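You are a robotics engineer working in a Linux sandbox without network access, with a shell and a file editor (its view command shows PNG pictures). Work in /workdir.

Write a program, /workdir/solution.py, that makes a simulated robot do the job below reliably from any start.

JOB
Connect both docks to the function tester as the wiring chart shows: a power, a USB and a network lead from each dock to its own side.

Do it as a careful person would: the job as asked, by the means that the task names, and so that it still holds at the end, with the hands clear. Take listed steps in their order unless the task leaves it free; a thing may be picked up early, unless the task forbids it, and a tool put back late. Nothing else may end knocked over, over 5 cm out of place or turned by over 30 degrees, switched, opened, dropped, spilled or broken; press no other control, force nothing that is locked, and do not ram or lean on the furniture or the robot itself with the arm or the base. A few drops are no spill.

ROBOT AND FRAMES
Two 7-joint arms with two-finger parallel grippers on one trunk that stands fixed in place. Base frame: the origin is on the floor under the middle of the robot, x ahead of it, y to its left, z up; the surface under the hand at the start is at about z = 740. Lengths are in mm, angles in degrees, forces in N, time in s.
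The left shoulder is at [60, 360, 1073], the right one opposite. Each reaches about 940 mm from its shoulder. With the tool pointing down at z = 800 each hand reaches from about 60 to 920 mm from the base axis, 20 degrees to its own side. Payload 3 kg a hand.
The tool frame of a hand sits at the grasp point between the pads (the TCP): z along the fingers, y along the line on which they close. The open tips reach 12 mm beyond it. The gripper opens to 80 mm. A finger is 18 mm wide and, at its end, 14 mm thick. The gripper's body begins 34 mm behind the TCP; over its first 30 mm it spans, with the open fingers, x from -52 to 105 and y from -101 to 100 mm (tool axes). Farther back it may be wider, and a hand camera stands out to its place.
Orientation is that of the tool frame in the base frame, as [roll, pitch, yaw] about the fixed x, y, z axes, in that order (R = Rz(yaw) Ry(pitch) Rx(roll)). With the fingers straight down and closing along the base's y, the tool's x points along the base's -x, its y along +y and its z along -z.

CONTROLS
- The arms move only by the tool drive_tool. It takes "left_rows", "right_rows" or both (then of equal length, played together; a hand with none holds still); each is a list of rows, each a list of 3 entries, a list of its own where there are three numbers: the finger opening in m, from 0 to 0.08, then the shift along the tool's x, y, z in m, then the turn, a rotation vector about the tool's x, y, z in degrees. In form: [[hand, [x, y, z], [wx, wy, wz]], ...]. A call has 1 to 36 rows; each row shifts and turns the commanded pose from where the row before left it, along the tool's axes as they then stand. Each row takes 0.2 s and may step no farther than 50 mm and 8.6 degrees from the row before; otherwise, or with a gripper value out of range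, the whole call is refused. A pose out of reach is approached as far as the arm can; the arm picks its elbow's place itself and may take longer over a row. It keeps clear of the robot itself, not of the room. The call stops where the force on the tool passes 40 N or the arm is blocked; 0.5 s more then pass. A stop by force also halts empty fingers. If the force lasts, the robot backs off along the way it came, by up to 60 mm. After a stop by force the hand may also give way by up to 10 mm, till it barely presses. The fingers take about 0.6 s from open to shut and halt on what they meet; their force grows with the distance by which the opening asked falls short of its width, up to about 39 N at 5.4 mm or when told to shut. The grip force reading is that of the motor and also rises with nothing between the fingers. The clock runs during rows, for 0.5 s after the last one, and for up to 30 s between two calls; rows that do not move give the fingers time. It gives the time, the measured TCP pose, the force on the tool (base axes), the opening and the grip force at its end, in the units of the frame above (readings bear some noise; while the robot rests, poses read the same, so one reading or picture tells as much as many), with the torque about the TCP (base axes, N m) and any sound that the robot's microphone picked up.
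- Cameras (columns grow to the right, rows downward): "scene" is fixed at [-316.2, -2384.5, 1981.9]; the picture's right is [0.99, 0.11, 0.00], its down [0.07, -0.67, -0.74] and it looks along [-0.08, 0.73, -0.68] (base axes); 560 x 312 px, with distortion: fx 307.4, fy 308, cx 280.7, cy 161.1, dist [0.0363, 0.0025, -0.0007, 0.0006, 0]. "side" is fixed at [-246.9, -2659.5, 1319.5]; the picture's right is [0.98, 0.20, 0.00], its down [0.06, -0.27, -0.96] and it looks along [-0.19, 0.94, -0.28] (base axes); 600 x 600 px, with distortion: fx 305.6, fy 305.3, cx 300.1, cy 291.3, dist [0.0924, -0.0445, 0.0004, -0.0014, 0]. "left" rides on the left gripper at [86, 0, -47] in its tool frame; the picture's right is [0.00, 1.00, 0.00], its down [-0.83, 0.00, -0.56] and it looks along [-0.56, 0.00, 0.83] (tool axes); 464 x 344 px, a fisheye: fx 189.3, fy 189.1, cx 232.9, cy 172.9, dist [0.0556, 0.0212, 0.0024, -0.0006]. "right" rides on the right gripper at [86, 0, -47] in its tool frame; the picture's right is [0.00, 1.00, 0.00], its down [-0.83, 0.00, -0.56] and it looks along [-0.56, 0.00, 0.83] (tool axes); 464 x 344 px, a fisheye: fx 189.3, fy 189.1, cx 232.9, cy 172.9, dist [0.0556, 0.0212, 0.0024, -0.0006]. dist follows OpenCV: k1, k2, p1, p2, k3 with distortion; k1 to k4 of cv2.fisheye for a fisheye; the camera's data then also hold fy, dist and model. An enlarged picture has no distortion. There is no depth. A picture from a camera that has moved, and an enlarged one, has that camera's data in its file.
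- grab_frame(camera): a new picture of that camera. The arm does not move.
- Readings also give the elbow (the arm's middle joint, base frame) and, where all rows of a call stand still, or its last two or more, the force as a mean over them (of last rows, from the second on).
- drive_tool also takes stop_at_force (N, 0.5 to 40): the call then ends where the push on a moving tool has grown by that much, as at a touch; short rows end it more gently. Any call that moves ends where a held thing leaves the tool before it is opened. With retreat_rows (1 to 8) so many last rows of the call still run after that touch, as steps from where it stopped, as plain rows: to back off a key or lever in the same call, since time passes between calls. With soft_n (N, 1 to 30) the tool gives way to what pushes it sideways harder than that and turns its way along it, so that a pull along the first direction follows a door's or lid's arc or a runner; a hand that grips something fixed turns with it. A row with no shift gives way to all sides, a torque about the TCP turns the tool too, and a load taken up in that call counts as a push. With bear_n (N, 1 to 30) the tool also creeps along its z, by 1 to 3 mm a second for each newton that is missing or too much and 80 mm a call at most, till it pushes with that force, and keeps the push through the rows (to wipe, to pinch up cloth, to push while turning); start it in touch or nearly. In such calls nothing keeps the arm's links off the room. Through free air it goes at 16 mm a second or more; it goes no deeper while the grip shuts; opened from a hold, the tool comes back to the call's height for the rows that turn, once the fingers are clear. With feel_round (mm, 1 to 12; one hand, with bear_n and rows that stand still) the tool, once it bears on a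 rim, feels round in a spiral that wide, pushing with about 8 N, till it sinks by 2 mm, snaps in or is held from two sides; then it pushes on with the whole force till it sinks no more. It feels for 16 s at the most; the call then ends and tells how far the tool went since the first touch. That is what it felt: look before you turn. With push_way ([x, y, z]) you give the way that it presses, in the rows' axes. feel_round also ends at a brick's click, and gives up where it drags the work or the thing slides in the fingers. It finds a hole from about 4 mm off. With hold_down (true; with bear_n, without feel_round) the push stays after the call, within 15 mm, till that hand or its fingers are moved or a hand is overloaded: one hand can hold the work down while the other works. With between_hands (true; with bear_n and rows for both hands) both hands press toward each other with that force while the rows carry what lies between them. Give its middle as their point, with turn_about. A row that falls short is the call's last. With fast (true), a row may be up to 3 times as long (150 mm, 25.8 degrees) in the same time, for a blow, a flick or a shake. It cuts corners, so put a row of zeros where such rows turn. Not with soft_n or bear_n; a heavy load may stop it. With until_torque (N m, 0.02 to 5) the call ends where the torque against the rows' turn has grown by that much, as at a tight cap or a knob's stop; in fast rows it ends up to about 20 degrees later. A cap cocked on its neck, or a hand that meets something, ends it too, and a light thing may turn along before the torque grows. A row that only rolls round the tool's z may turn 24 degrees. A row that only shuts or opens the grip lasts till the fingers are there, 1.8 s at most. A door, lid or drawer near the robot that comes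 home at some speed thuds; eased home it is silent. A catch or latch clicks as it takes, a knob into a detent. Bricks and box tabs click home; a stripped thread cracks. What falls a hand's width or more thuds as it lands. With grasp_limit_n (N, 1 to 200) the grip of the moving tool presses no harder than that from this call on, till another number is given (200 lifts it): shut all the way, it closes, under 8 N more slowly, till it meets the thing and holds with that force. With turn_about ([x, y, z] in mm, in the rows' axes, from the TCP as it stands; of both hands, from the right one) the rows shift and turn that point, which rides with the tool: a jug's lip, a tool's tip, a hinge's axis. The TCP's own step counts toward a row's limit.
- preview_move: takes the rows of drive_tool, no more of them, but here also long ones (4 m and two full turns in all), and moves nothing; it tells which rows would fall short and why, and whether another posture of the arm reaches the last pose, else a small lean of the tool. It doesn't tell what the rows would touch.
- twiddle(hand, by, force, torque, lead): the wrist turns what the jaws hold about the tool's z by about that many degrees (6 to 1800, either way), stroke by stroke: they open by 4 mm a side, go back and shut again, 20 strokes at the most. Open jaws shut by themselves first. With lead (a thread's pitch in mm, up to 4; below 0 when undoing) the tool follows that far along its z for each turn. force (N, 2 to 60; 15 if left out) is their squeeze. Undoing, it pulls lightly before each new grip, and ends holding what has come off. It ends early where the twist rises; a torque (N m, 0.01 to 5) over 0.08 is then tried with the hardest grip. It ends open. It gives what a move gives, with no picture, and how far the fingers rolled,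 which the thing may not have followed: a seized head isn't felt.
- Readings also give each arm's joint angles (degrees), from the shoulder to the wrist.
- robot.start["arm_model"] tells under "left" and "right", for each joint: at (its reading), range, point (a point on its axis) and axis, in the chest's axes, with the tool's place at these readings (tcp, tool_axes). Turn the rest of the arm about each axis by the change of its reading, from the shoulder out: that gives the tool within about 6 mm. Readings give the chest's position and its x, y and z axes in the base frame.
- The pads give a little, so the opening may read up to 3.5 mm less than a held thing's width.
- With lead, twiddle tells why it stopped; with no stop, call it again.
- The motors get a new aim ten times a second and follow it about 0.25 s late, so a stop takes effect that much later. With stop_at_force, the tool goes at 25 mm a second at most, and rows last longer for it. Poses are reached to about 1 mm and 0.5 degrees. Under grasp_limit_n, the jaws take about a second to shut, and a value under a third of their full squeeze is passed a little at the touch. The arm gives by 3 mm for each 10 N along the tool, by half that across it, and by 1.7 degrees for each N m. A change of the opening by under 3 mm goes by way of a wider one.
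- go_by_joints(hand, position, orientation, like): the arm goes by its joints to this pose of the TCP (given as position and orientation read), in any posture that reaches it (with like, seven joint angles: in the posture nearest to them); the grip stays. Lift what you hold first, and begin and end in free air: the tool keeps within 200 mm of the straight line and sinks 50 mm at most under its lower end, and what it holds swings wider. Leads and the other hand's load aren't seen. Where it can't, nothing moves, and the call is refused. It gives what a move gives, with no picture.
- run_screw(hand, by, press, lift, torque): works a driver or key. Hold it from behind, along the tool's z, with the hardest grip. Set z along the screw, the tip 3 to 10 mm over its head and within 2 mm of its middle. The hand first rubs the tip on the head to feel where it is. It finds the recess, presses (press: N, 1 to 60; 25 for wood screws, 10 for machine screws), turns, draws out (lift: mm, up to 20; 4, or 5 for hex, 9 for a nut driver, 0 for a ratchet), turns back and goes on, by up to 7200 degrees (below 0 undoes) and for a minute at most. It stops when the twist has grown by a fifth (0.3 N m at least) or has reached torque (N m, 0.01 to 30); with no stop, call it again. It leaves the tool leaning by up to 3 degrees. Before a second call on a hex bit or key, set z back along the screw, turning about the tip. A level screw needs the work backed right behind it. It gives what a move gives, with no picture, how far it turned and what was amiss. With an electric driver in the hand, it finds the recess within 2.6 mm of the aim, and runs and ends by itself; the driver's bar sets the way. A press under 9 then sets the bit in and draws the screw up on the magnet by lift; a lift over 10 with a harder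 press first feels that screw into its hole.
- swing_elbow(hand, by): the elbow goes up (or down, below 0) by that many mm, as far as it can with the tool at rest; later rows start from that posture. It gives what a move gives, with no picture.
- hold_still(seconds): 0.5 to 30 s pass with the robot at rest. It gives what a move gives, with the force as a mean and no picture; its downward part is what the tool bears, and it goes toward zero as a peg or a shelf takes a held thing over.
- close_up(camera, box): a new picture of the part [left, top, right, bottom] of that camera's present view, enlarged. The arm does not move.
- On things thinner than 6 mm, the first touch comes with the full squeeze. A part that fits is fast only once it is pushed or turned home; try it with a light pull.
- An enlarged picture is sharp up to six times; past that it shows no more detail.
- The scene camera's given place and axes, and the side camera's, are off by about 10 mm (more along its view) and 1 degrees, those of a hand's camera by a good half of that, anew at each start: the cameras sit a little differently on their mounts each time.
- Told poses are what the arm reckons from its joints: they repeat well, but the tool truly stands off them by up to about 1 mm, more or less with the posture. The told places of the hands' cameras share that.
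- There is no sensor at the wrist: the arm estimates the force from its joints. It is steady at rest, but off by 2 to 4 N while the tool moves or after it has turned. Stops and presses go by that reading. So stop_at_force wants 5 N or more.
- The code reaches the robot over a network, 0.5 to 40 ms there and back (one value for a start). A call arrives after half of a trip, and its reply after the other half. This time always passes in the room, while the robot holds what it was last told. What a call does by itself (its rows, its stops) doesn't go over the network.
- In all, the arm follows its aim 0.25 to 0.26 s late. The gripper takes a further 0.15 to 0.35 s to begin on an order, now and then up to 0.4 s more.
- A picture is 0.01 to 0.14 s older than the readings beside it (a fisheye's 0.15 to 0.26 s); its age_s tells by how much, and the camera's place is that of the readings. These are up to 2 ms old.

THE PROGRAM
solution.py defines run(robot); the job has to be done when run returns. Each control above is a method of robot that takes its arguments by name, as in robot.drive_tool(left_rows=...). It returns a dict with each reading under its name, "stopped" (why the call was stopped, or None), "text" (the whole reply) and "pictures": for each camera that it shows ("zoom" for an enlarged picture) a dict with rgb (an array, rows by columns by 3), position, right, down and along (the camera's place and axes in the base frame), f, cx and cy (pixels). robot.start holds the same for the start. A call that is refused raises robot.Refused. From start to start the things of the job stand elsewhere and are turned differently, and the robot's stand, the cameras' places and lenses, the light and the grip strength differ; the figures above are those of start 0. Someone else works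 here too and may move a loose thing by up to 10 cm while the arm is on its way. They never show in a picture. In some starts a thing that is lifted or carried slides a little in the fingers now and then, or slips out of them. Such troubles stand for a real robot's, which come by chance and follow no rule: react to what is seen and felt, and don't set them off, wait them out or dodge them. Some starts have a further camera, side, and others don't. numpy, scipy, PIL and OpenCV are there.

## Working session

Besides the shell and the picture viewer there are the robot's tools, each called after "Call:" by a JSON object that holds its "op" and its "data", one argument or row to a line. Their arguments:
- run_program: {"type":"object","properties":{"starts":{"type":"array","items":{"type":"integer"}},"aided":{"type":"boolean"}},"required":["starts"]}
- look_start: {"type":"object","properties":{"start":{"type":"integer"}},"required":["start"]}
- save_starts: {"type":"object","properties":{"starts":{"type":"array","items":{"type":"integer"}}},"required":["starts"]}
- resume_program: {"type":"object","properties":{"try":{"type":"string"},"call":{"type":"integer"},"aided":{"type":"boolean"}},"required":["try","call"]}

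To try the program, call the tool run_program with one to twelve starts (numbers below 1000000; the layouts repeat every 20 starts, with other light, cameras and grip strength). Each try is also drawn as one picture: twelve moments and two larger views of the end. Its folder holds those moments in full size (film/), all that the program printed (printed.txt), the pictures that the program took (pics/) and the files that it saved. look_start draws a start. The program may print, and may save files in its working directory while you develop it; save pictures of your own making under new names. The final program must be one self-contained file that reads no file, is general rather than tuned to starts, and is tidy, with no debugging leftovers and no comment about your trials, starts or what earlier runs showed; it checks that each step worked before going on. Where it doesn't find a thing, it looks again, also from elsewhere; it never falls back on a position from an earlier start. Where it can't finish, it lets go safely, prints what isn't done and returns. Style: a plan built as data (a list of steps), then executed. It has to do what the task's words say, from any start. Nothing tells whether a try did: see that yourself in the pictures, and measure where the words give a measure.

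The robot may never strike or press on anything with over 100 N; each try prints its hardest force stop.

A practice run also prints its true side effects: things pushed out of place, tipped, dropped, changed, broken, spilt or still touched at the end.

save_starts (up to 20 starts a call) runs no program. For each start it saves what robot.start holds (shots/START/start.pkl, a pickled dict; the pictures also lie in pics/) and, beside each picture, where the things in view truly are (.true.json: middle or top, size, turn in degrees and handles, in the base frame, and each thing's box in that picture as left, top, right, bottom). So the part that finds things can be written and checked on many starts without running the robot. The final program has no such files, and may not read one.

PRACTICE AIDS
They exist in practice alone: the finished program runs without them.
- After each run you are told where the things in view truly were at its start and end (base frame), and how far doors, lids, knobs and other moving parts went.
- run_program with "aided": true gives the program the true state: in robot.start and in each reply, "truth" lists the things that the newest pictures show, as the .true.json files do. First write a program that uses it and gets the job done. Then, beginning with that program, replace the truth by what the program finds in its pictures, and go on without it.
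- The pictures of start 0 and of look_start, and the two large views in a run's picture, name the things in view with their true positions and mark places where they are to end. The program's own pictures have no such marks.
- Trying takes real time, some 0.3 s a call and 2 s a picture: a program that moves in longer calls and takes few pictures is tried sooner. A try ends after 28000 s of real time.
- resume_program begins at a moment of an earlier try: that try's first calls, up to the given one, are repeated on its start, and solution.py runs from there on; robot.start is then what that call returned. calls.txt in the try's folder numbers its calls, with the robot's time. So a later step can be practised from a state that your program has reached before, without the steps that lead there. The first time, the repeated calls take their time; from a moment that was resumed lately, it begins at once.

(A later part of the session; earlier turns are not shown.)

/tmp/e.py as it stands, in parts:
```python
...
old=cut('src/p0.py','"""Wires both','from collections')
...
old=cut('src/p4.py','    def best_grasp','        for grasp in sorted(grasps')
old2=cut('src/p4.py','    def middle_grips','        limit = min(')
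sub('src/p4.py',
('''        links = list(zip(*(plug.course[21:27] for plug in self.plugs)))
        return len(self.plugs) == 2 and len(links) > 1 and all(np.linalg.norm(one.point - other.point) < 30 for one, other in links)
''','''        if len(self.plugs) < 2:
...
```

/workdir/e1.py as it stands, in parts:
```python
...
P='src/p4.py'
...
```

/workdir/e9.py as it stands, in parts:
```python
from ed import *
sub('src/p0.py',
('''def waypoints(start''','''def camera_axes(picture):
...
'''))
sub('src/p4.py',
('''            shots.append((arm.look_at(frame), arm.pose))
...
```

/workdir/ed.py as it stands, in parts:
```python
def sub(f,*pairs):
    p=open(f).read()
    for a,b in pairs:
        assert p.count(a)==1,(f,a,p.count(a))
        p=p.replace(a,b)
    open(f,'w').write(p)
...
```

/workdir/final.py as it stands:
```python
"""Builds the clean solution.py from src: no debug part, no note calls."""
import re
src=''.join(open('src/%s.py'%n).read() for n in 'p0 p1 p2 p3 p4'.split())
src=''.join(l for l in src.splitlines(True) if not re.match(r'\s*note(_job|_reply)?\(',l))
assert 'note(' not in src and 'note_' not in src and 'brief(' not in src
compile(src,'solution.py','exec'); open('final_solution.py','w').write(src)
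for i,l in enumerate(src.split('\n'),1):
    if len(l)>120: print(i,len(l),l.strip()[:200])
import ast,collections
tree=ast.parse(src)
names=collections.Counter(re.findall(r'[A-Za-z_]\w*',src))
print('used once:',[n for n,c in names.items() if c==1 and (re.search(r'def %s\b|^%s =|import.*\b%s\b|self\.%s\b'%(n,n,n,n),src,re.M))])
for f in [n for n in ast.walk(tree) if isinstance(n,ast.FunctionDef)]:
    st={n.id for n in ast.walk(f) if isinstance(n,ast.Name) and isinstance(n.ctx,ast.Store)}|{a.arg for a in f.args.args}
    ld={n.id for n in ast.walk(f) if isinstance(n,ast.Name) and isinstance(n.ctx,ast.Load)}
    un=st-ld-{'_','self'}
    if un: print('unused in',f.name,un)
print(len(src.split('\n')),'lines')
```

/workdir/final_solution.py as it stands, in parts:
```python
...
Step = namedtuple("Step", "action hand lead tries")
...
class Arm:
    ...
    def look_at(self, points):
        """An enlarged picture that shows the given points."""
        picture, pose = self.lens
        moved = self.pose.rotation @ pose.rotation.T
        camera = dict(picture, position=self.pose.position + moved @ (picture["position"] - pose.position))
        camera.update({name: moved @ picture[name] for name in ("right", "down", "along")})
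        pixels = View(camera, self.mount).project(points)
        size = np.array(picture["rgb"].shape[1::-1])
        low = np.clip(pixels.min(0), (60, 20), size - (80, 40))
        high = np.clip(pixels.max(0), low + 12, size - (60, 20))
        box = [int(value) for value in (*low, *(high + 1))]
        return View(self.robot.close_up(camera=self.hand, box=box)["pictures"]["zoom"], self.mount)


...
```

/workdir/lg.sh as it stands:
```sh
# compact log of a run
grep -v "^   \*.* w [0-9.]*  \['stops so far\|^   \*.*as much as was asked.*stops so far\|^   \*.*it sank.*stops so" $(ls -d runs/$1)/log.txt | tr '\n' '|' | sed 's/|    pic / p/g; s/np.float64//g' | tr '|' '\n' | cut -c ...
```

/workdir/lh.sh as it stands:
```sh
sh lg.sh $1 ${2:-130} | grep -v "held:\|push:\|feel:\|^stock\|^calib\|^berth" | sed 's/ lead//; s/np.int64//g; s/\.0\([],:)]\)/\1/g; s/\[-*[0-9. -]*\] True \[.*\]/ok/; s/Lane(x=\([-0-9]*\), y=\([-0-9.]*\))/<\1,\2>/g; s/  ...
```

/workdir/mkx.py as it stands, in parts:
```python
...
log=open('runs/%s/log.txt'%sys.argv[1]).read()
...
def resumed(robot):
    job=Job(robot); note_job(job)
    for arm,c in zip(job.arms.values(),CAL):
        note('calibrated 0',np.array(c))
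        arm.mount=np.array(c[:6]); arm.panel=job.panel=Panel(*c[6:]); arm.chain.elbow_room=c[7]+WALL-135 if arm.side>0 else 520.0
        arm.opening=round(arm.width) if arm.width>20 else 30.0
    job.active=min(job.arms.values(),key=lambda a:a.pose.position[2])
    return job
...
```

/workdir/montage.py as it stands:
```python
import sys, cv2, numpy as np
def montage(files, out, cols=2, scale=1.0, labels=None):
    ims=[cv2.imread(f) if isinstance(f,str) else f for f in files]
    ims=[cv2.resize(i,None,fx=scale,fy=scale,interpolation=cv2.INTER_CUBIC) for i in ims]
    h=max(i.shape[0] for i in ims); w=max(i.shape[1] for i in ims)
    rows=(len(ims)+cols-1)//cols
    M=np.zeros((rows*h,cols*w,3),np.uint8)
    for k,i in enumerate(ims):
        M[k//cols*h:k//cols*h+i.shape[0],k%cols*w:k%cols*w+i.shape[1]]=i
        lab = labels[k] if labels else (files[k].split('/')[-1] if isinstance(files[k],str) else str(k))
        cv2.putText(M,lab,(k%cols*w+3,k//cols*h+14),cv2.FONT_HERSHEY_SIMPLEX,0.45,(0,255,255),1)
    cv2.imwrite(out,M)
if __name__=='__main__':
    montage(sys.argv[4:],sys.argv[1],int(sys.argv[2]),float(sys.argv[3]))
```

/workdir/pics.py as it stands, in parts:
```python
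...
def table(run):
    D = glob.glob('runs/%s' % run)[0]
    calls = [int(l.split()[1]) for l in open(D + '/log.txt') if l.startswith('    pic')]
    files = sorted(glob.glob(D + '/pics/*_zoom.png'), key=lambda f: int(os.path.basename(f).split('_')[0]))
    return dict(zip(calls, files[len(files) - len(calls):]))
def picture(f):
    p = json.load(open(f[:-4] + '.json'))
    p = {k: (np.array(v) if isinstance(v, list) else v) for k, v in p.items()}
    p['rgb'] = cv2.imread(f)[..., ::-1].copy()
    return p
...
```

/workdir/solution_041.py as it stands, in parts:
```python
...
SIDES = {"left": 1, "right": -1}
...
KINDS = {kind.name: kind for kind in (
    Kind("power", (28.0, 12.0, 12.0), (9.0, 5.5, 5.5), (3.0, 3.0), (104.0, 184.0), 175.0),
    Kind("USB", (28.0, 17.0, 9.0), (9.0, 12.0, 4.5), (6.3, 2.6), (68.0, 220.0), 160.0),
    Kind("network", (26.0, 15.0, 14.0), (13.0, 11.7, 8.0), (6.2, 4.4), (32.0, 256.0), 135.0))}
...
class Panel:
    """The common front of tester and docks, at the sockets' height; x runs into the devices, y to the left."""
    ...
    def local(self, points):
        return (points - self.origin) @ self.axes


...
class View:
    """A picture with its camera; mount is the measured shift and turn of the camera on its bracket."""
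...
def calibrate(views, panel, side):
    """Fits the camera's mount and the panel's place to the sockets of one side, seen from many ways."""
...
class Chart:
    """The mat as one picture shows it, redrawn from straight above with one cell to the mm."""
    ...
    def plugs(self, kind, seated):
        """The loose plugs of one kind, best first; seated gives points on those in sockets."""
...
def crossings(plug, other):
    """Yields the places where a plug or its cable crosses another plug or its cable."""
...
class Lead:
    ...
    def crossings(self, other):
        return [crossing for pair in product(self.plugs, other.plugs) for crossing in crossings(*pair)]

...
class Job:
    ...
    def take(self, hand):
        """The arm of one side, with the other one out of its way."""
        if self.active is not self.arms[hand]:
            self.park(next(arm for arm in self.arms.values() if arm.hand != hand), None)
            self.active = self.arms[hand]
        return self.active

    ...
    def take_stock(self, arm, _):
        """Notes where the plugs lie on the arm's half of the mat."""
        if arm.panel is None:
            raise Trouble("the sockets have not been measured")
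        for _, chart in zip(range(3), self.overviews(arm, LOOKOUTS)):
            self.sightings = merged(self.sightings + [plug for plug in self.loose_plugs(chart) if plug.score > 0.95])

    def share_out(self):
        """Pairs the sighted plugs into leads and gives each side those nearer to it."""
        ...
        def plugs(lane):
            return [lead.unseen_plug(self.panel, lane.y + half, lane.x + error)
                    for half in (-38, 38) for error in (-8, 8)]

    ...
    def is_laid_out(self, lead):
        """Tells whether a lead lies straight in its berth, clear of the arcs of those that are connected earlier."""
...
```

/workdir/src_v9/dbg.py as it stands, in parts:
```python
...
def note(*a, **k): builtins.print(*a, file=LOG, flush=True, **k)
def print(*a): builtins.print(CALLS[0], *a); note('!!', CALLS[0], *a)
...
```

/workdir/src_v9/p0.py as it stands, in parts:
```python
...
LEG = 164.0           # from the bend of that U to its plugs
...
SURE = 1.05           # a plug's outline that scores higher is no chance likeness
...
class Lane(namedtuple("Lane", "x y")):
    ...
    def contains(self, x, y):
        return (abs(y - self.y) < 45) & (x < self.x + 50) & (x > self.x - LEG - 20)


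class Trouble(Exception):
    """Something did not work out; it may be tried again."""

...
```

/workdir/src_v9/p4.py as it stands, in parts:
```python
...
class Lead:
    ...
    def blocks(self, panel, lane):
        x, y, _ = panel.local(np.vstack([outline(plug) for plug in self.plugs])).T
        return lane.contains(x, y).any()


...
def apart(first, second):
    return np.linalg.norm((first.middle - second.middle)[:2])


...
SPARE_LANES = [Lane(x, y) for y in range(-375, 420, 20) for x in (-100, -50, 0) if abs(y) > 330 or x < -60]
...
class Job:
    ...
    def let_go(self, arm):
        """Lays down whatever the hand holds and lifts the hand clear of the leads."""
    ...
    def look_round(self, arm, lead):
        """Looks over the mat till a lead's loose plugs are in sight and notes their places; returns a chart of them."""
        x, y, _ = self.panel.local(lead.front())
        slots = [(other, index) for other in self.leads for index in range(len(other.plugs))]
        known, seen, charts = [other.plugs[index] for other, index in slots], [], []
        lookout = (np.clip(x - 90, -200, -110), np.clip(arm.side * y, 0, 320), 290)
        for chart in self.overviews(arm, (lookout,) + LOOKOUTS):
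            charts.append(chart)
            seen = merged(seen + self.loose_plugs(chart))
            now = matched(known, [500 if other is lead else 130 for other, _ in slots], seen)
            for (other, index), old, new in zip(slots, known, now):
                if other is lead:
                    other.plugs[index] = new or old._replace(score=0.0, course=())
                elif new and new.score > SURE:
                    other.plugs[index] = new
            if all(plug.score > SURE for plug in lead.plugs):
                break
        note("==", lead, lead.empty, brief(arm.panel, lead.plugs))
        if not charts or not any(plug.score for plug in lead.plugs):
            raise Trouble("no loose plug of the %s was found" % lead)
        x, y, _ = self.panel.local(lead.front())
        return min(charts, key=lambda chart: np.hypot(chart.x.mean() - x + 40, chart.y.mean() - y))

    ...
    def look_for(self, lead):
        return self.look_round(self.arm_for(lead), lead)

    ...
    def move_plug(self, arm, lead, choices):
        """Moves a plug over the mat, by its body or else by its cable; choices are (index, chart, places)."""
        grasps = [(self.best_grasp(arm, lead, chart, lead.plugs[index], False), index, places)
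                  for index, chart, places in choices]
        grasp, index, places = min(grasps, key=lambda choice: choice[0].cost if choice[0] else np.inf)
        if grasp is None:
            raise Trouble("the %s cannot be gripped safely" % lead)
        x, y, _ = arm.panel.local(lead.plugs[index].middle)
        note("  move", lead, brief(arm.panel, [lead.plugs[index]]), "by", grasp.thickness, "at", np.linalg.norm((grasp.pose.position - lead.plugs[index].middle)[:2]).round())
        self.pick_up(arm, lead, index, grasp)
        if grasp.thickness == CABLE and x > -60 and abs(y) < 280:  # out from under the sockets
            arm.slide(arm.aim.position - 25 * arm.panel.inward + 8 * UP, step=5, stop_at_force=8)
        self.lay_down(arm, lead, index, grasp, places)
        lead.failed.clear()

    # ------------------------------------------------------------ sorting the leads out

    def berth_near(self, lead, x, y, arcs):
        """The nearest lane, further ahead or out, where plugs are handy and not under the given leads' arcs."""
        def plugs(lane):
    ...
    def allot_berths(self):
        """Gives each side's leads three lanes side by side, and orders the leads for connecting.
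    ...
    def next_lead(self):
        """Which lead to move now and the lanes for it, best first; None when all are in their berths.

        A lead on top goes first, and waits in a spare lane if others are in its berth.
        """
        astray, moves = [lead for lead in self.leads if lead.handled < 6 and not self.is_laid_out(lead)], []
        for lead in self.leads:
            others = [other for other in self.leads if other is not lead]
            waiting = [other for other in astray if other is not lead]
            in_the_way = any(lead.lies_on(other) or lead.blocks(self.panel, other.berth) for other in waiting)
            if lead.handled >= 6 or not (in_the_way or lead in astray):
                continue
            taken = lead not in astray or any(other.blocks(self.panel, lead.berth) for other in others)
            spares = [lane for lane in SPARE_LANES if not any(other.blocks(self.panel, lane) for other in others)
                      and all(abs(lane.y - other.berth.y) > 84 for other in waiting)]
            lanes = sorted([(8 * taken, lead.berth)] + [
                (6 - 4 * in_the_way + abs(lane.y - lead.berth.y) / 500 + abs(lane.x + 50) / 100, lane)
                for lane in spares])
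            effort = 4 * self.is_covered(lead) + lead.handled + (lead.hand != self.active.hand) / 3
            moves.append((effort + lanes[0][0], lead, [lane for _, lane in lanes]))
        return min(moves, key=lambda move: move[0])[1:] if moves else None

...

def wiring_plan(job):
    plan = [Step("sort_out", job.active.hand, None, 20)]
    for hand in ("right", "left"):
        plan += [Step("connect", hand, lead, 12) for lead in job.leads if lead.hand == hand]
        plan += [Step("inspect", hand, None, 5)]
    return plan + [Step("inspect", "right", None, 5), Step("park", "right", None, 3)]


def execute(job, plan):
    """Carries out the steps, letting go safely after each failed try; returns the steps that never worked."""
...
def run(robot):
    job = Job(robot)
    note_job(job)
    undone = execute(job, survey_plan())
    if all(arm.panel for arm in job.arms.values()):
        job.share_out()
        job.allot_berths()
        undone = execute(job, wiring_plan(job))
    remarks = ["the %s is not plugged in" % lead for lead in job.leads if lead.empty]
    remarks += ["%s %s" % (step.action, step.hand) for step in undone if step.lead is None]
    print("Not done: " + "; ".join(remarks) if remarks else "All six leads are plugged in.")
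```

```bash
cd /workdir; cat > t34.py <<'E'
import glob,os,json,sys,cv2,numpy as np
import importlib.util
spec=importlib.util.spec_from_file_location('S','solution_041.py'); S=importlib.util.module_from_spec(spec); spec.loader.exec_module(S)
from pics import picture
D='runs/041_start144/pics'
fs={int(os.path.basename(f).split('_')[0]):f for f in glob.glob(D+'/*_zoom.png')}
rough=S.Panel(529,60,775.6,0)
cal={}
for hand,rng,side in (('l',(0,48),1),('r',(60,118),-1)):
    views=[S.View(picture(fs[n]),np.zeros(6)) for n in sorted(fs) if rng[0]<=n<=rng[1]]
    cal[hand]=S.calibrate(views,rough,side)
def chart(n,hand):
    mount,panel=cal[hand]; v=S.View(picture(fs[n]),mount)
    a=v.axes[:,2]; eye=v.origin
    h,w=v.rgb.shape[:2]; p=v.picture
    ray=v.axes@np.array([(w/2-p['cx'])/p['f'],(h/2-p['cy'])/p['f'],1])
    mid=eye+ray*(740-eye[2])/ray[2]
    return S.Chart(panel,v,mid,220)
for n,hand in ((49,'l'),(54,'l'),(119,'r'),(134,'r'),(175,'r'),(186,'l'),(211,'l'),(237,'l'),(241,'l')):
    c=chart(n,hand); P={k:[p for p in c.plugs(S.KINDS[k],[]) if c.panel.local(p.middle)[1]>50] for k in ('power','network')}
    print(n,{k:[(*c.panel.local(p.middle)[:2].round().tolist(),round(float(p.score),2),len(p.course)) for p in v] for k,v in P.items()},
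          [(tuple(map(int,x.links)),bool(x.on_top)) for a in P['network'] for b in P['power'] for x in S.crossings(a,b)])
E
python3 t34.py
```

```text
49 {'power': [(-38.0, 154.0, 1.4, 50), (-23.0, 105.0, 1.39, 50)], 'network': [(-133.0, 162.0, 1.4, 26), (-124.0, 111.0, 1.4, 28)]} [((7, 26), True), ((7, 36), True)]
54 {'power': [(-38.0, 154.0, 1.37, 26), (-24.0, 104.0, 1.34, 12), (-87.0, 89.0, 0.9, 12), (-169.0, 117.0, 0.89, 26)], 'network': [(-133.0, 160.0, 1.38, 26), (-124.0, 108.0, 1.33, 5)]} []
119 {'power': [(-22.0, 105.0, 1.39, 50), (-38.0, 150.0, 1.08, 50)], 'network': [(-124.0, 111.0, 1.34, 27)]} [((7, 37), True), ((7, 26), True)]
134 {'power': [(-23.0, 105.0, 1.4, 50), (-38.0, 154.0, 1.39, 50)], 'network': [(-123.0, 111.0, 1.36, 24)]} [((7, 37), True), ((7, 26), True)]
175 {'power': [(-22.0, 104.0, 1.39, 50), (-37.0, 153.0, 1.38, 50)], 'network': [(-125.0, 110.0, 1.35, 27)]} [((7, 37), True), ((7, 26), True)]
186 {'power': [(-38.0, 153.0, 1.38, 27), (-23.0, 103.0, 1.34, 14), (-175.0, 112.0, 0.9, 27), (-99.0, 84.0, 0.89, 14)], 'network': [(-132.0, 160.0, 1.38, 26), (-123.0, 108.0, 1.32, 9)]} []
211 {'power': [(-38.0, 154.0, 1.36, 22), (-23.0, 104.0, 1.3, 5), (-151.0, 125.0, 0.89, 22), (-51.0, 97.0, 0.85, 5), (-118.0, 130.0, 0.81, 5)], 'network': [(-133.0, 160.0, 1.35, 23)]} []
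237 {'power': [(-39.0, 153.0, 1.35, 12), (-104.0, 134.0, 0.92, 12), (-18.0, 107.0, 0.82, 0)], 'network': [(-131.0, 160.0, 1.34, 10)]} []
241 {'power': [(-38.0, 153.0, 1.4, 50), (-23.0, 103.0, 1.4, 50)], 'network': [(-124.0, 109.0, 1.4, 17), (-134.0, 161.0, 1.4, 15)]} [((7, 26), True), ((7, 36), True)]
```

```bash
cd /workdir; PYTHONPATH=. python3 - <<'E'
from ed import *
sub('src/p4.py',
("""                elif new and new.score > SURE:
                    other.plugs[index] = new
""","""                elif new and new.score > SURE and (apart(old, new) > 6 or len(new.course) >= len(old.course)):
                    other.plugs[index] = new
"""),
("""            spares = [lane for lane in SPARE_LANES if not any(other.blocks(self.panel, lane) for other in others)
                      and all(abs(lane.y - other.berth.y) > 84 for other in waiting)]
            lanes = sorted([(8 * taken, lead.berth)] + [
                (6 - 4 * in_the_way + abs(lane.y - lead.berth.y) / 500 + abs(lane.x + 50) / 100, lane)
                for lane in spares])
""","""            spares = [lane for lane in SPARE_LANES if not any(other.blocks(self.panel, lane) for other in others)]
            lanes = sorted([(8 * taken, lead.berth)] + [
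                (6 - 4 * in_the_way + 4 * any(lane.adjoins(other.berth) for other in waiting)
                 + abs(lane.y - lead.berth.y) / 500 + abs(lane.x + 50) / 100, lane) for lane in spares])
"""),
("""        lead.failed.clear()
        self.let_go(arm)
        self.look_for(lead)
""","""        lead.failed.clear()
        self.let_go(arm)
        self.look_for(lead)
        if lane != lead.berth and any(lane.adjoins(other.berth) for other in self.leads if other is not lead):
            self.allot_berths()
"""),
("""        A lead on top goes first, and waits in a spare lane if others are in its berth.
""","""        A lead on top goes first. If others are in its berth it waits in a spare lane, or else takes another's berth.
"""))
sub('src/p0.py',("""        return (abs(y - self.y) < 45) & (x < self.x + 50) & (x > self.x - LEG - 20)
""","""        return (abs(y - self.y) < 45) & (x < self.x + 50) & (x > self.x - LEG - 20)

    def adjoins(self, other):
        return abs(other.y - self.y) < 85
"""))
E
python3 final.py; diff solution_041.py final_solution.py; cat t19.py; sed -n 1,30p t32.py
```

```text
used once: ['numpy', '__str__']
1587 lines
58a59,61
>     def adjoins(self, other):
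>         return abs(other.y - self.y) < 85
> 
970c973
<                 elif new and new.score > SURE:
---
>                 elif new and new.score > SURE and (apart(old, new) > 6 or len(new.course) >= len(old.course)):
1206c1209
<         A lead on top goes first, and waits in a spare lane if others are in its berth.
---
>         A lead on top goes first. If others are in its berth it waits in a spare lane, or else takes another's berth.
1216,1217c1219
<             spares = [lane for lane in SPARE_LANES if not any(other.blocks(self.panel, lane) for other in others)
<                       and all(abs(lane.y - other.berth.y) > 84 for other in waiting)]
---
>             spares = [lane for lane in SPARE_LANES if not any(other.blocks(self.panel, lane) for other in others)]
1219,1220c1221,1222
<                 (6 - 4 * in_the_way + abs(lane.y - lead.berth.y) / 500 + abs(lane.x + 50) / 100, lane)
<                 for lane in spares])
---
>                 (6 - 4 * in_the_way + 4 * any(lane.adjoins(other.berth) for other in waiting)
>                  + abs(lane.y - lead.berth.y) / 500 + abs(lane.x + 50) / 100, lane) for lane in spares])
1370a1373,1374
>         if lane != lead.berth and any(lane.adjoins(other.berth) for other in self.leads if other is not lead):
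>             self.allot_berths()
from t18 import *
def note(*a): pass
import t16; t16.note=note
def stock(run):
    job,vs=stock_views(run); charts=[]
    for k,(arm,v) in enumerate(vs):
        x,y,_=LOOKOUTS[k%3]
        c=Chart(arm.panel,v,arm.panel.point(x+60,arm.side*y,-SOCKET_HEIGHT),220); charts.append(c)
        job.sightings=merged(job.sightings+[p for p in job.loose_plugs(c) if p.score>0.95])
    job.share_out(); return job,charts
def mosaic(job,charts,s=1.3):
    yy,xx=np.meshgrid(np.arange(400,-400,-s),np.arange(70,-310,-s)); pts=job.panel.point(xx,yy,7-SOCKET_HEIGHT)
    im=np.zeros(pts.shape); best=np.full(xx.shape,1e9)
    for c in charts:
        a=c.view.sample(pts); d=np.linalg.norm(pts-c.view.origin,axis=-1)+1e10*np.isnan(a[...,0]); m=d<best; im[m]=a[m]; best[m]=d[m]
    px=lambda p:(int(round((400-job.panel.local(p)[1])/s)),int(round((70-job.panel.local(p)[0])/s)))
    return show(im),px
if __name__=='__main__':
    ims=[];labs=[]
    for run in sys.argv[1:]:
        job,charts=stock(run); im,px=mosaic(job,charts)
        print(run,[len(p.course) for l in job.leads for p in l.plugs])
        for l in job.leads:
            for p in l.plugs:
                for k in p.course: cv2.circle(im,px(k.point),1,(255,0,255) if k.shown>.5 else (0,0,0),-1)
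        for a,b in combinations(job.leads,2):
            c=[[(int(i),'+' if t else '-',float(m),float(h)) for i,t,m,h in crossings(p,q)] for p in a.plugs for q in b.plugs]
            if any(c): print('   ',a,'/',b,' | '.join(' '.join('%d%s(%.1f,%.1f)'%x for x in cc) for cc in c))
        ims.append(im); labs.append(run)
    montage(ims,'v/a.png',2,1,labs)
from t19 import *
from montage import montage
ims=[];names=[]
for run in sys.argv[1:]:
    job,charts=stock(run)
    pairs=[(a,b) for a in job.leads for b in job.leads if a is not b and a.lies_on(b)]
    print(run,[(str(a),str(b)) for a,b in pairs])
    done=set()
    for a,b in pairs:
        if (b,a) in done: continue
        done.add((a,b))
        mid=np.vstack([outline(p) for l in (a,b) for p in l.plugs]).mean(0)
        c=min(charts,key=lambda c:np.linalg.norm((c.view.origin-mid)[:2]))
        x,y,_=job.panel.local(mid)
        X,Y=np.meshgrid(x+np.arange(170,-170,-.7),y+np.arange(170,-170,-.7),indexing='ij')
        im=np.nan_to_num(c.view.sample(c.panel.point(X,Y,4-SOCKET_HEIGHT))).astype(np.uint8)[...,::-1].copy()
        ims.append(im); names.append('%s %s>%s %s'%(run[4:],a.hand[0]+a.kind.name[0],b.hand[0]+b.kind.name[0],'both' if (b,a) in pairs else ''))
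montage(ims,'v/a.png',4,1,names)
```

```bash
cd /workdir; PYTHONPATH=. python3 - <<'E'
from ed import *
sub('src/p4.py',
("""def wiring_plan(job):
    plan = [Step("sort_out", job.active.hand, None, 20)]
""","""def sorting_plan(job):
    return [Step("sort_out", job.active.hand, None, 20)]


def wiring_plan(job):
    plan = []
"""),
("""        undone = execute(job, wiring_plan(job))
""","""        execute(job, sorting_plan(job))
        undone = execute(job, wiring_plan(job))
"""))
import glob,os
D='runs/041_start144'
fs=sorted(int(os.path.basename(f).split('_')[0]) for f in glob.glob(D+'/pics/*_zoom.png'))
cs=[int(l.split()[0]) for l in open(D+'/calls.txt') if 'close_up' in l]
print(len(fs),len(cs),[(f,c) for f,c in zip(fs,cs) if 520<f<620])
E
python3 final.py && cp final_solution.py solution.py; tail -52 solution.py
```

```text
193 193 [(526, 477), (529, 480), (547, 497), (569, 518), (572, 521), (576, 525), (580, 529), (590, 539), (595, 543), (599, 547), (609, 557)]
used once: ['numpy', '__str__']
1592 lines
            self.connect(arm, lead)
        raise Trouble("not every plug was seen in its seat")


# ---------------------------------------------------------------- the plan

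def survey_plan():
    return [Step(action, hand, None, 3) for hand in SIDES for action in ("survey", "take_stock")]


def sorting_plan(job):
    return [Step("sort_out", job.active.hand, None, 20)]


def wiring_plan(job):
    plan = []
    for hand in ("right", "left"):
        plan += [Step("connect", hand, lead, 12) for lead in job.leads if lead.hand == hand]
        plan += [Step("inspect", hand, None, 5)]
    return plan + [Step("inspect", "right", None, 5), Step("park", "right", None, 3)]


def execute(job, plan):
    """Carries out the steps, letting go safely after each failed try; returns the steps that never worked."""
    undone = []
    for step in plan:
        for _ in range(step.tries):
            try:
                getattr(job, step.action)(job.take(step.hand), step.lead)
                break
            except Exception as trouble:  # whatever went wrong, the hand lets go safely
                print("%s %s: %s" % (step.action, step.lead or step.hand, trouble))
            try:
                job.let_go(job.active)
            except Trouble as trouble:
                print("letting go: %s" % trouble)
        else:
            undone.append(step)
    return undone


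def run(robot):
    job = Job(robot)
    undone = execute(job, survey_plan())
    if all(arm.panel for arm in job.arms.values()):
        job.share_out()
        job.allot_berths()
        execute(job, sorting_plan(job))
        undone = execute(job, wiring_plan(job))
    remarks = ["the %s is not plugged in" % lead for lead in job.leads if lead.empty]
    remarks += ["%s %s" % (step.action, step.hand) for step in undone if step.lead is None]
    print("Not done: " + "; ".join(remarks) if remarks else "All six leads are plugged in.")
```

Call:
{"op": "resume_program", "data": {
  "try": "041_start144",
  "call": 518
}}

```text
start 144: the program crashed; ended at 841 s after 0 calls; force stops 0; side effects: none; picture: runs/042_start144/film.png
truly, at the start (base frame, mm): power lead middle [403.0, 159.0, 743.0]; power plug middle [491.0, 214.0, 746.0], turned -73.0 degrees; power plug middle [506.0, 164.0, 746.0], turned -75.0 degrees; usb lead middle [294.0, 335.0, 742.0]; usb plug middle [393.0, 364.0, 744.0], turned -89.0 degrees; usb plug middle [394.0, 312.0, 744.0], turned -89.0 degrees; network lead middle [302.0, 181.0, 744.0]; network plug middle [398.0, 222.0, 747.0], turned -81.0 degrees; network plug middle [406.0, 170.0, 747.0], turned -82.0 degrees; power lead middle [375.0, -137.0, 750.0]; power plug middle [468.0, -98.0, 746.0], turned -81.0 degrees; power plug middle [476.0, -150.0, 746.0], turned -82.0 degrees; usb lead middle [375.0, 78.0, 744.0]; usb plug middle [475.0, 52.0, 744.0], turned -117.0 degrees; usb plug middle [449.0, 7.0, 744.0], turned -121.0 degrees; network lead middle [310.0, -140.0, 743.0]
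truly, at the end (base frame, mm): power lead middle [431.0, 273.0, 743.0]; power plug middle [472.0, 190.0, 748.0], turned 37.0 degrees; power plug middle [448.0, 174.0, 746.0], turned 4.0 degrees; usb lead middle [353.0, 373.0, 742.0]; usb plug middle [453.0, 409.0, 744.0], turned -90.0 degrees; usb plug middle [452.0, 343.0, 745.0], turned -90.0 degrees; network lead middle [331.0, 224.0, 743.0]; network plug middle [429.0, 224.0, 751.0], turned -104.0 degrees; network plug middle [433.0, 205.0, 753.0], turned -90.0 degrees; power lead middle [329.0, -96.0, 746.0]; power plug middle [426.0, -59.0, 746.0], turned -85.0 degrees; power plug middle [428.0, -129.0, 746.0], turned -90.0 degrees; usb lead middle [274.0, 9.0, 742.0]; usb plug middle [370.0, 42.0, 744.0], turned -91.0 degrees; usb plug middle [376.0, -20.0, 744.0], turned -89.0 degrees; network lead middle [329.0, -195.0, 743.0]
Traceback (most recent call last):
  File "solution.py", line 1582, in run
    job = Job(robot)
  File "solution.py", line 812, in __init__
    self.arms = {hand: Arm(robot, hand) for hand in SIDES}
                       ~~~^^^^^^^^^^^^^
  File "solution.py", line 227, in __init__
    self.lens = (robot.start["pictures"][hand], self.pose)
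                 ~~~~~~~~~~~~~~~~~~~~~~~^^^^^^
KeyError: 'left'
```

```bash
cd /workdir; cat mkx.py; cat src/x_hang.py; cat build.sh
```

```text
"""python3 mkx.py RUN experiment.py : solution.py = program + dbg + calibration of RUN + experiment"""
import sys,re
log=open('runs/%s/log.txt'%sys.argv[1]).read()
cal=[[float(v) for v in m.split()] for m in re.findall(r'calibrated \d+ \[(.*?)\]',log)]
src=''.join(open('src/%s.py'%n).read() for n in 'p0 p1 p2 p3 p4 dbg'.split())
src+='''
CAL=%r
def resumed(robot):
    job=Job(robot); note_job(job)
    for arm,c in zip(job.arms.values(),CAL):
        note('calibrated 0',np.array(c))
        arm.mount=np.array(c[:6]); arm.panel=job.panel=Panel(*c[6:]); arm.chain.elbow_room=c[7]+WALL-135 if arm.side>0 else 520.0
        arm.opening=round(arm.width) if arm.width>20 else 30.0
    job.active=min(job.arms.values(),key=lambda a:a.pose.position[2])
    return job
'''%cal+open(sys.argv[2]).read()
src=src.replace('self.lens = (robot.start["pictures"][hand], self.pose)','self.lens = (robot.start["pictures"].get(hand) or robot.grab_frame(camera=hand)["pictures"][hand], self.pose)')
open('solution.py','w').write(src); compile(src,'solution.py','exec')
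def run(robot):
    job = resumed(robot)
    job.let_go(job.active)
    for hand in SIDES: job.take_stock(job.take(hand), None)
    job.share_out(); job.allot_berths()
    execute(job, wiring_plan(job)[:1])
cd /workdir/src; cat p0.py p1.py p2.py p3.py p4.py dbg.py > ../solution.py; python3 -m py_compile ../solution.py
```

```bash
cd /workdir; cat > src/x_sort.py <<'E'
def run(robot):
    job = resumed(robot)
    job.let_go(job.active)
    for hand in SIDES: job.take_stock(job.take(hand), None)
    job.share_out(); job.allot_berths()
    execute(job, sorting_plan(job))
    note([(str(l), l.berth, l.handled, job.is_laid_out(l)) for l in job.leads])
E
python3 - <<'E'
import glob,os,json,sys,cv2,numpy as np
import importlib.util
spec=importlib.util.spec_from_file_location('S','solution_041.py'); S=importlib.util.module_from_spec(spec); spec.loader.exec_module(S)
from pics import picture
D='runs/041_start144/pics'
fs={int(os.path.basename(f).split('_')[0]):f for f in glob.glob(D+'/*_zoom.png')}
rough=S.Panel(529,60,775.6,0)
with open('runs/041_start144/log.txt','w') as o:
  for hand,rng,side in (('l',(0,48),1),('r',(60,118),-1)):
    views=[S.View(picture(fs[n]),np.zeros(6)) for n in sorted(fs) if rng[0]<=n<=rng[1]]
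    m,p=S.calibrate(views,rough,side)
    print('calibrated 0 [%s]'%' '.join('%.3f'%v for v in [*m,*p.origin,p.yaw]),file=o)
E
cat runs/041_start144/log.txt; python3 mkx.py 041_start144 src/x_sort.py
```

```text
calibrated 0 [1.771 0.664 -5.268 0.038 0.268 0.250 528.968 60.417 775.725 0.026]
calibrated 0 [-7.030 2.865 2.139 0.413 0.224 0.021 530.182 60.808 776.641 -0.011]
```

Call:
{"op": "resume_program", "data": {
  "try": "041_start144",
  "call": 518
}}

```text
start 144: the program ran to its end; ended at 1261 s after 244 calls; force stops 0; side effects: none; picture: runs/043_start144/film.png
truly, at the start (base frame, mm): power lead middle [403.0, 159.0, 743.0]; power plug middle [491.0, 214.0, 746.0], turned -73.0 degrees; power plug middle [506.0, 164.0, 746.0], turned -75.0 degrees; usb lead middle [294.0, 335.0, 742.0]; usb plug middle [393.0, 364.0, 744.0], turned -89.0 degrees; usb plug middle [394.0, 312.0, 744.0], turned -89.0 degrees; network lead middle [302.0, 181.0, 744.0]; network plug middle [398.0, 222.0, 747.0], turned -81.0 degrees; network plug middle [406.0, 170.0, 747.0], turned -82.0 degrees; power lead middle [375.0, -137.0, 750.0]; power plug middle [468.0, -98.0, 746.0], turned -81.0 degrees; power plug middle [476.0, -150.0, 746.0], turned -82.0 degrees; usb lead middle [375.0, 78.0, 744.0]; usb plug middle [475.0, 52.0, 744.0], turned -117.0 degrees; usb plug middle [449.0, 7.0, 744.0], turned -121.0 degrees; network lead middle [310.0, -140.0, 743.0]
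truly, at the end (base frame, mm): power lead middle [327.0, 214.0, 745.0]; power plug middle [422.0, 173.0, 746.0], turned 89.0 degrees; power plug middle [430.0, 251.0, 746.0], turned 92.0 degrees; usb lead middle [369.0, 315.0, 742.0]; usb plug middle [471.0, 333.0, 744.0], turned -92.0 degrees; usb plug middle [466.0, 292.0, 744.0], turned -90.0 degrees; network lead middle [333.0, 109.0, 743.0]; network plug middle [429.0, 121.0, 747.0], turned -100.0 degrees; network plug middle [438.0, 80.0, 747.0], turned -93.0 degrees; power lead middle [329.0, -96.0, 746.0]; power plug middle [426.0, -59.0, 746.0], turned -85.0 degrees; power plug middle [428.0, -129.0, 746.0], turned -90.0 degrees; usb lead middle [274.0, 9.0, 742.0]; usb plug middle [370.0, 42.0, 744.0], turned -91.0 degrees; usb plug middle [376.0, -20.0, 744.0], turned -89.0 degrees; network lead middle [329.0, -195.0, 743.0]
```

```bash
cd /workdir; cp final_solution.py solution.py; r=$(ls runs | tail -1); echo $r; sh lh.sh $r 400 | cut -c1-330
```

```text
043_start144
   * 0 l [ 417.4  214.5 1007.1] F [-2.1 -4.6  2.1] w 46.4  ['2.08 times; it has an f, cx and cy of its own']
   * 0 r [ 389.9 -269.3 1420.4] F [ 1.9 -0.3  0.1] w 45.9  ['2.08 times; it has an f, cx and cy of its own']
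lay out l.net [<-50,405>, <-100,405>]  p39
== l.net (-95,144 0°) (-100,166 -12°) lift l.at [-263.  162.] to <-100,45> G cost 0.6 open 18 yaw -81 z 0.3 width 2.0 p57 p76
== l.net (-93,21 0°) (-100,69 -12°)
lay out l.pow [<-100,154>, <-50,405>]  p79
== l.pow (-83,114 -84°) (-57,128 -54°) p82 move l.pow (-82,114 -82°) by 12.0 at 4.0 G cost 4.4 open 50 yaw -130 z 0.6 width 11.2 L (-121,101 -50°) p108
== l.pow (-116,93 -84°) (-49,119 -30°) p112 move l.pow (-50,120 -32°) by 12.0 at 4.0 G cost 1.8 open 28 yaw -20 z 1.2 width 11.1 L (-49,183 -0°) p134
== l.pow (-118,97 -66°) (-56,184 0°)
lay out l.pow [<-100,154>, <-50,405>]  p137
== l.pow (-118,97 -66°) (-55,184 0°) lift r.at [-209.  219.] to <-100,154> G cost 0.7 open 18 yaw 58 z -0.1 width 2.7 p161 p187
== l.pow (-107,113 0°) (-99,190 0°)
lay out l.USB [<-65,254>, <-50,345>]  p191
== l.USB (-73,283 0°) (-72,348 0°) lift r.at [-242.  307.] to <-65,254> G cost 1.3 open 18 yaw 99 z 0.5 width 1.9 p215 p242
== l.USB (-61,231 0°) (-57,272 0°)
[('r.pow', <-100,-154>, 0, True), ('r.net lead', <-100,-254>, 0, True), ('r.USB lead', <-155,-54>, 0, True), ('l.power lead', <-100,154>, 2, True), ('l.USB lead', <-65,254>, 1, True), ('l.network lead', <-155,54>, 1, True)]
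```

```bash
cd /workdir; python3 final.py; cmp final_solution.py solution.py && echo same; grep -c "note\|log.txt" solution.py; grep -n "note\|open(" solution.py | head
```

```text
used once: ['numpy', '__str__']
1592 lines
same
1
961:        """Looks over the mat till a lead's loose plugs are in sight and notes their places; returns a chart of them."""
1270:            if self.is_open(lift.arm, [lift.grasp.pose] + lift.way):
1273:    def is_open(self, arm, way):
1284:        return way if self.is_open(lift.arm, way[::-1]) else None
1339:            if self.is_open(self.arms[hand], [shifted(start, 70 * UP), start, end]):
```

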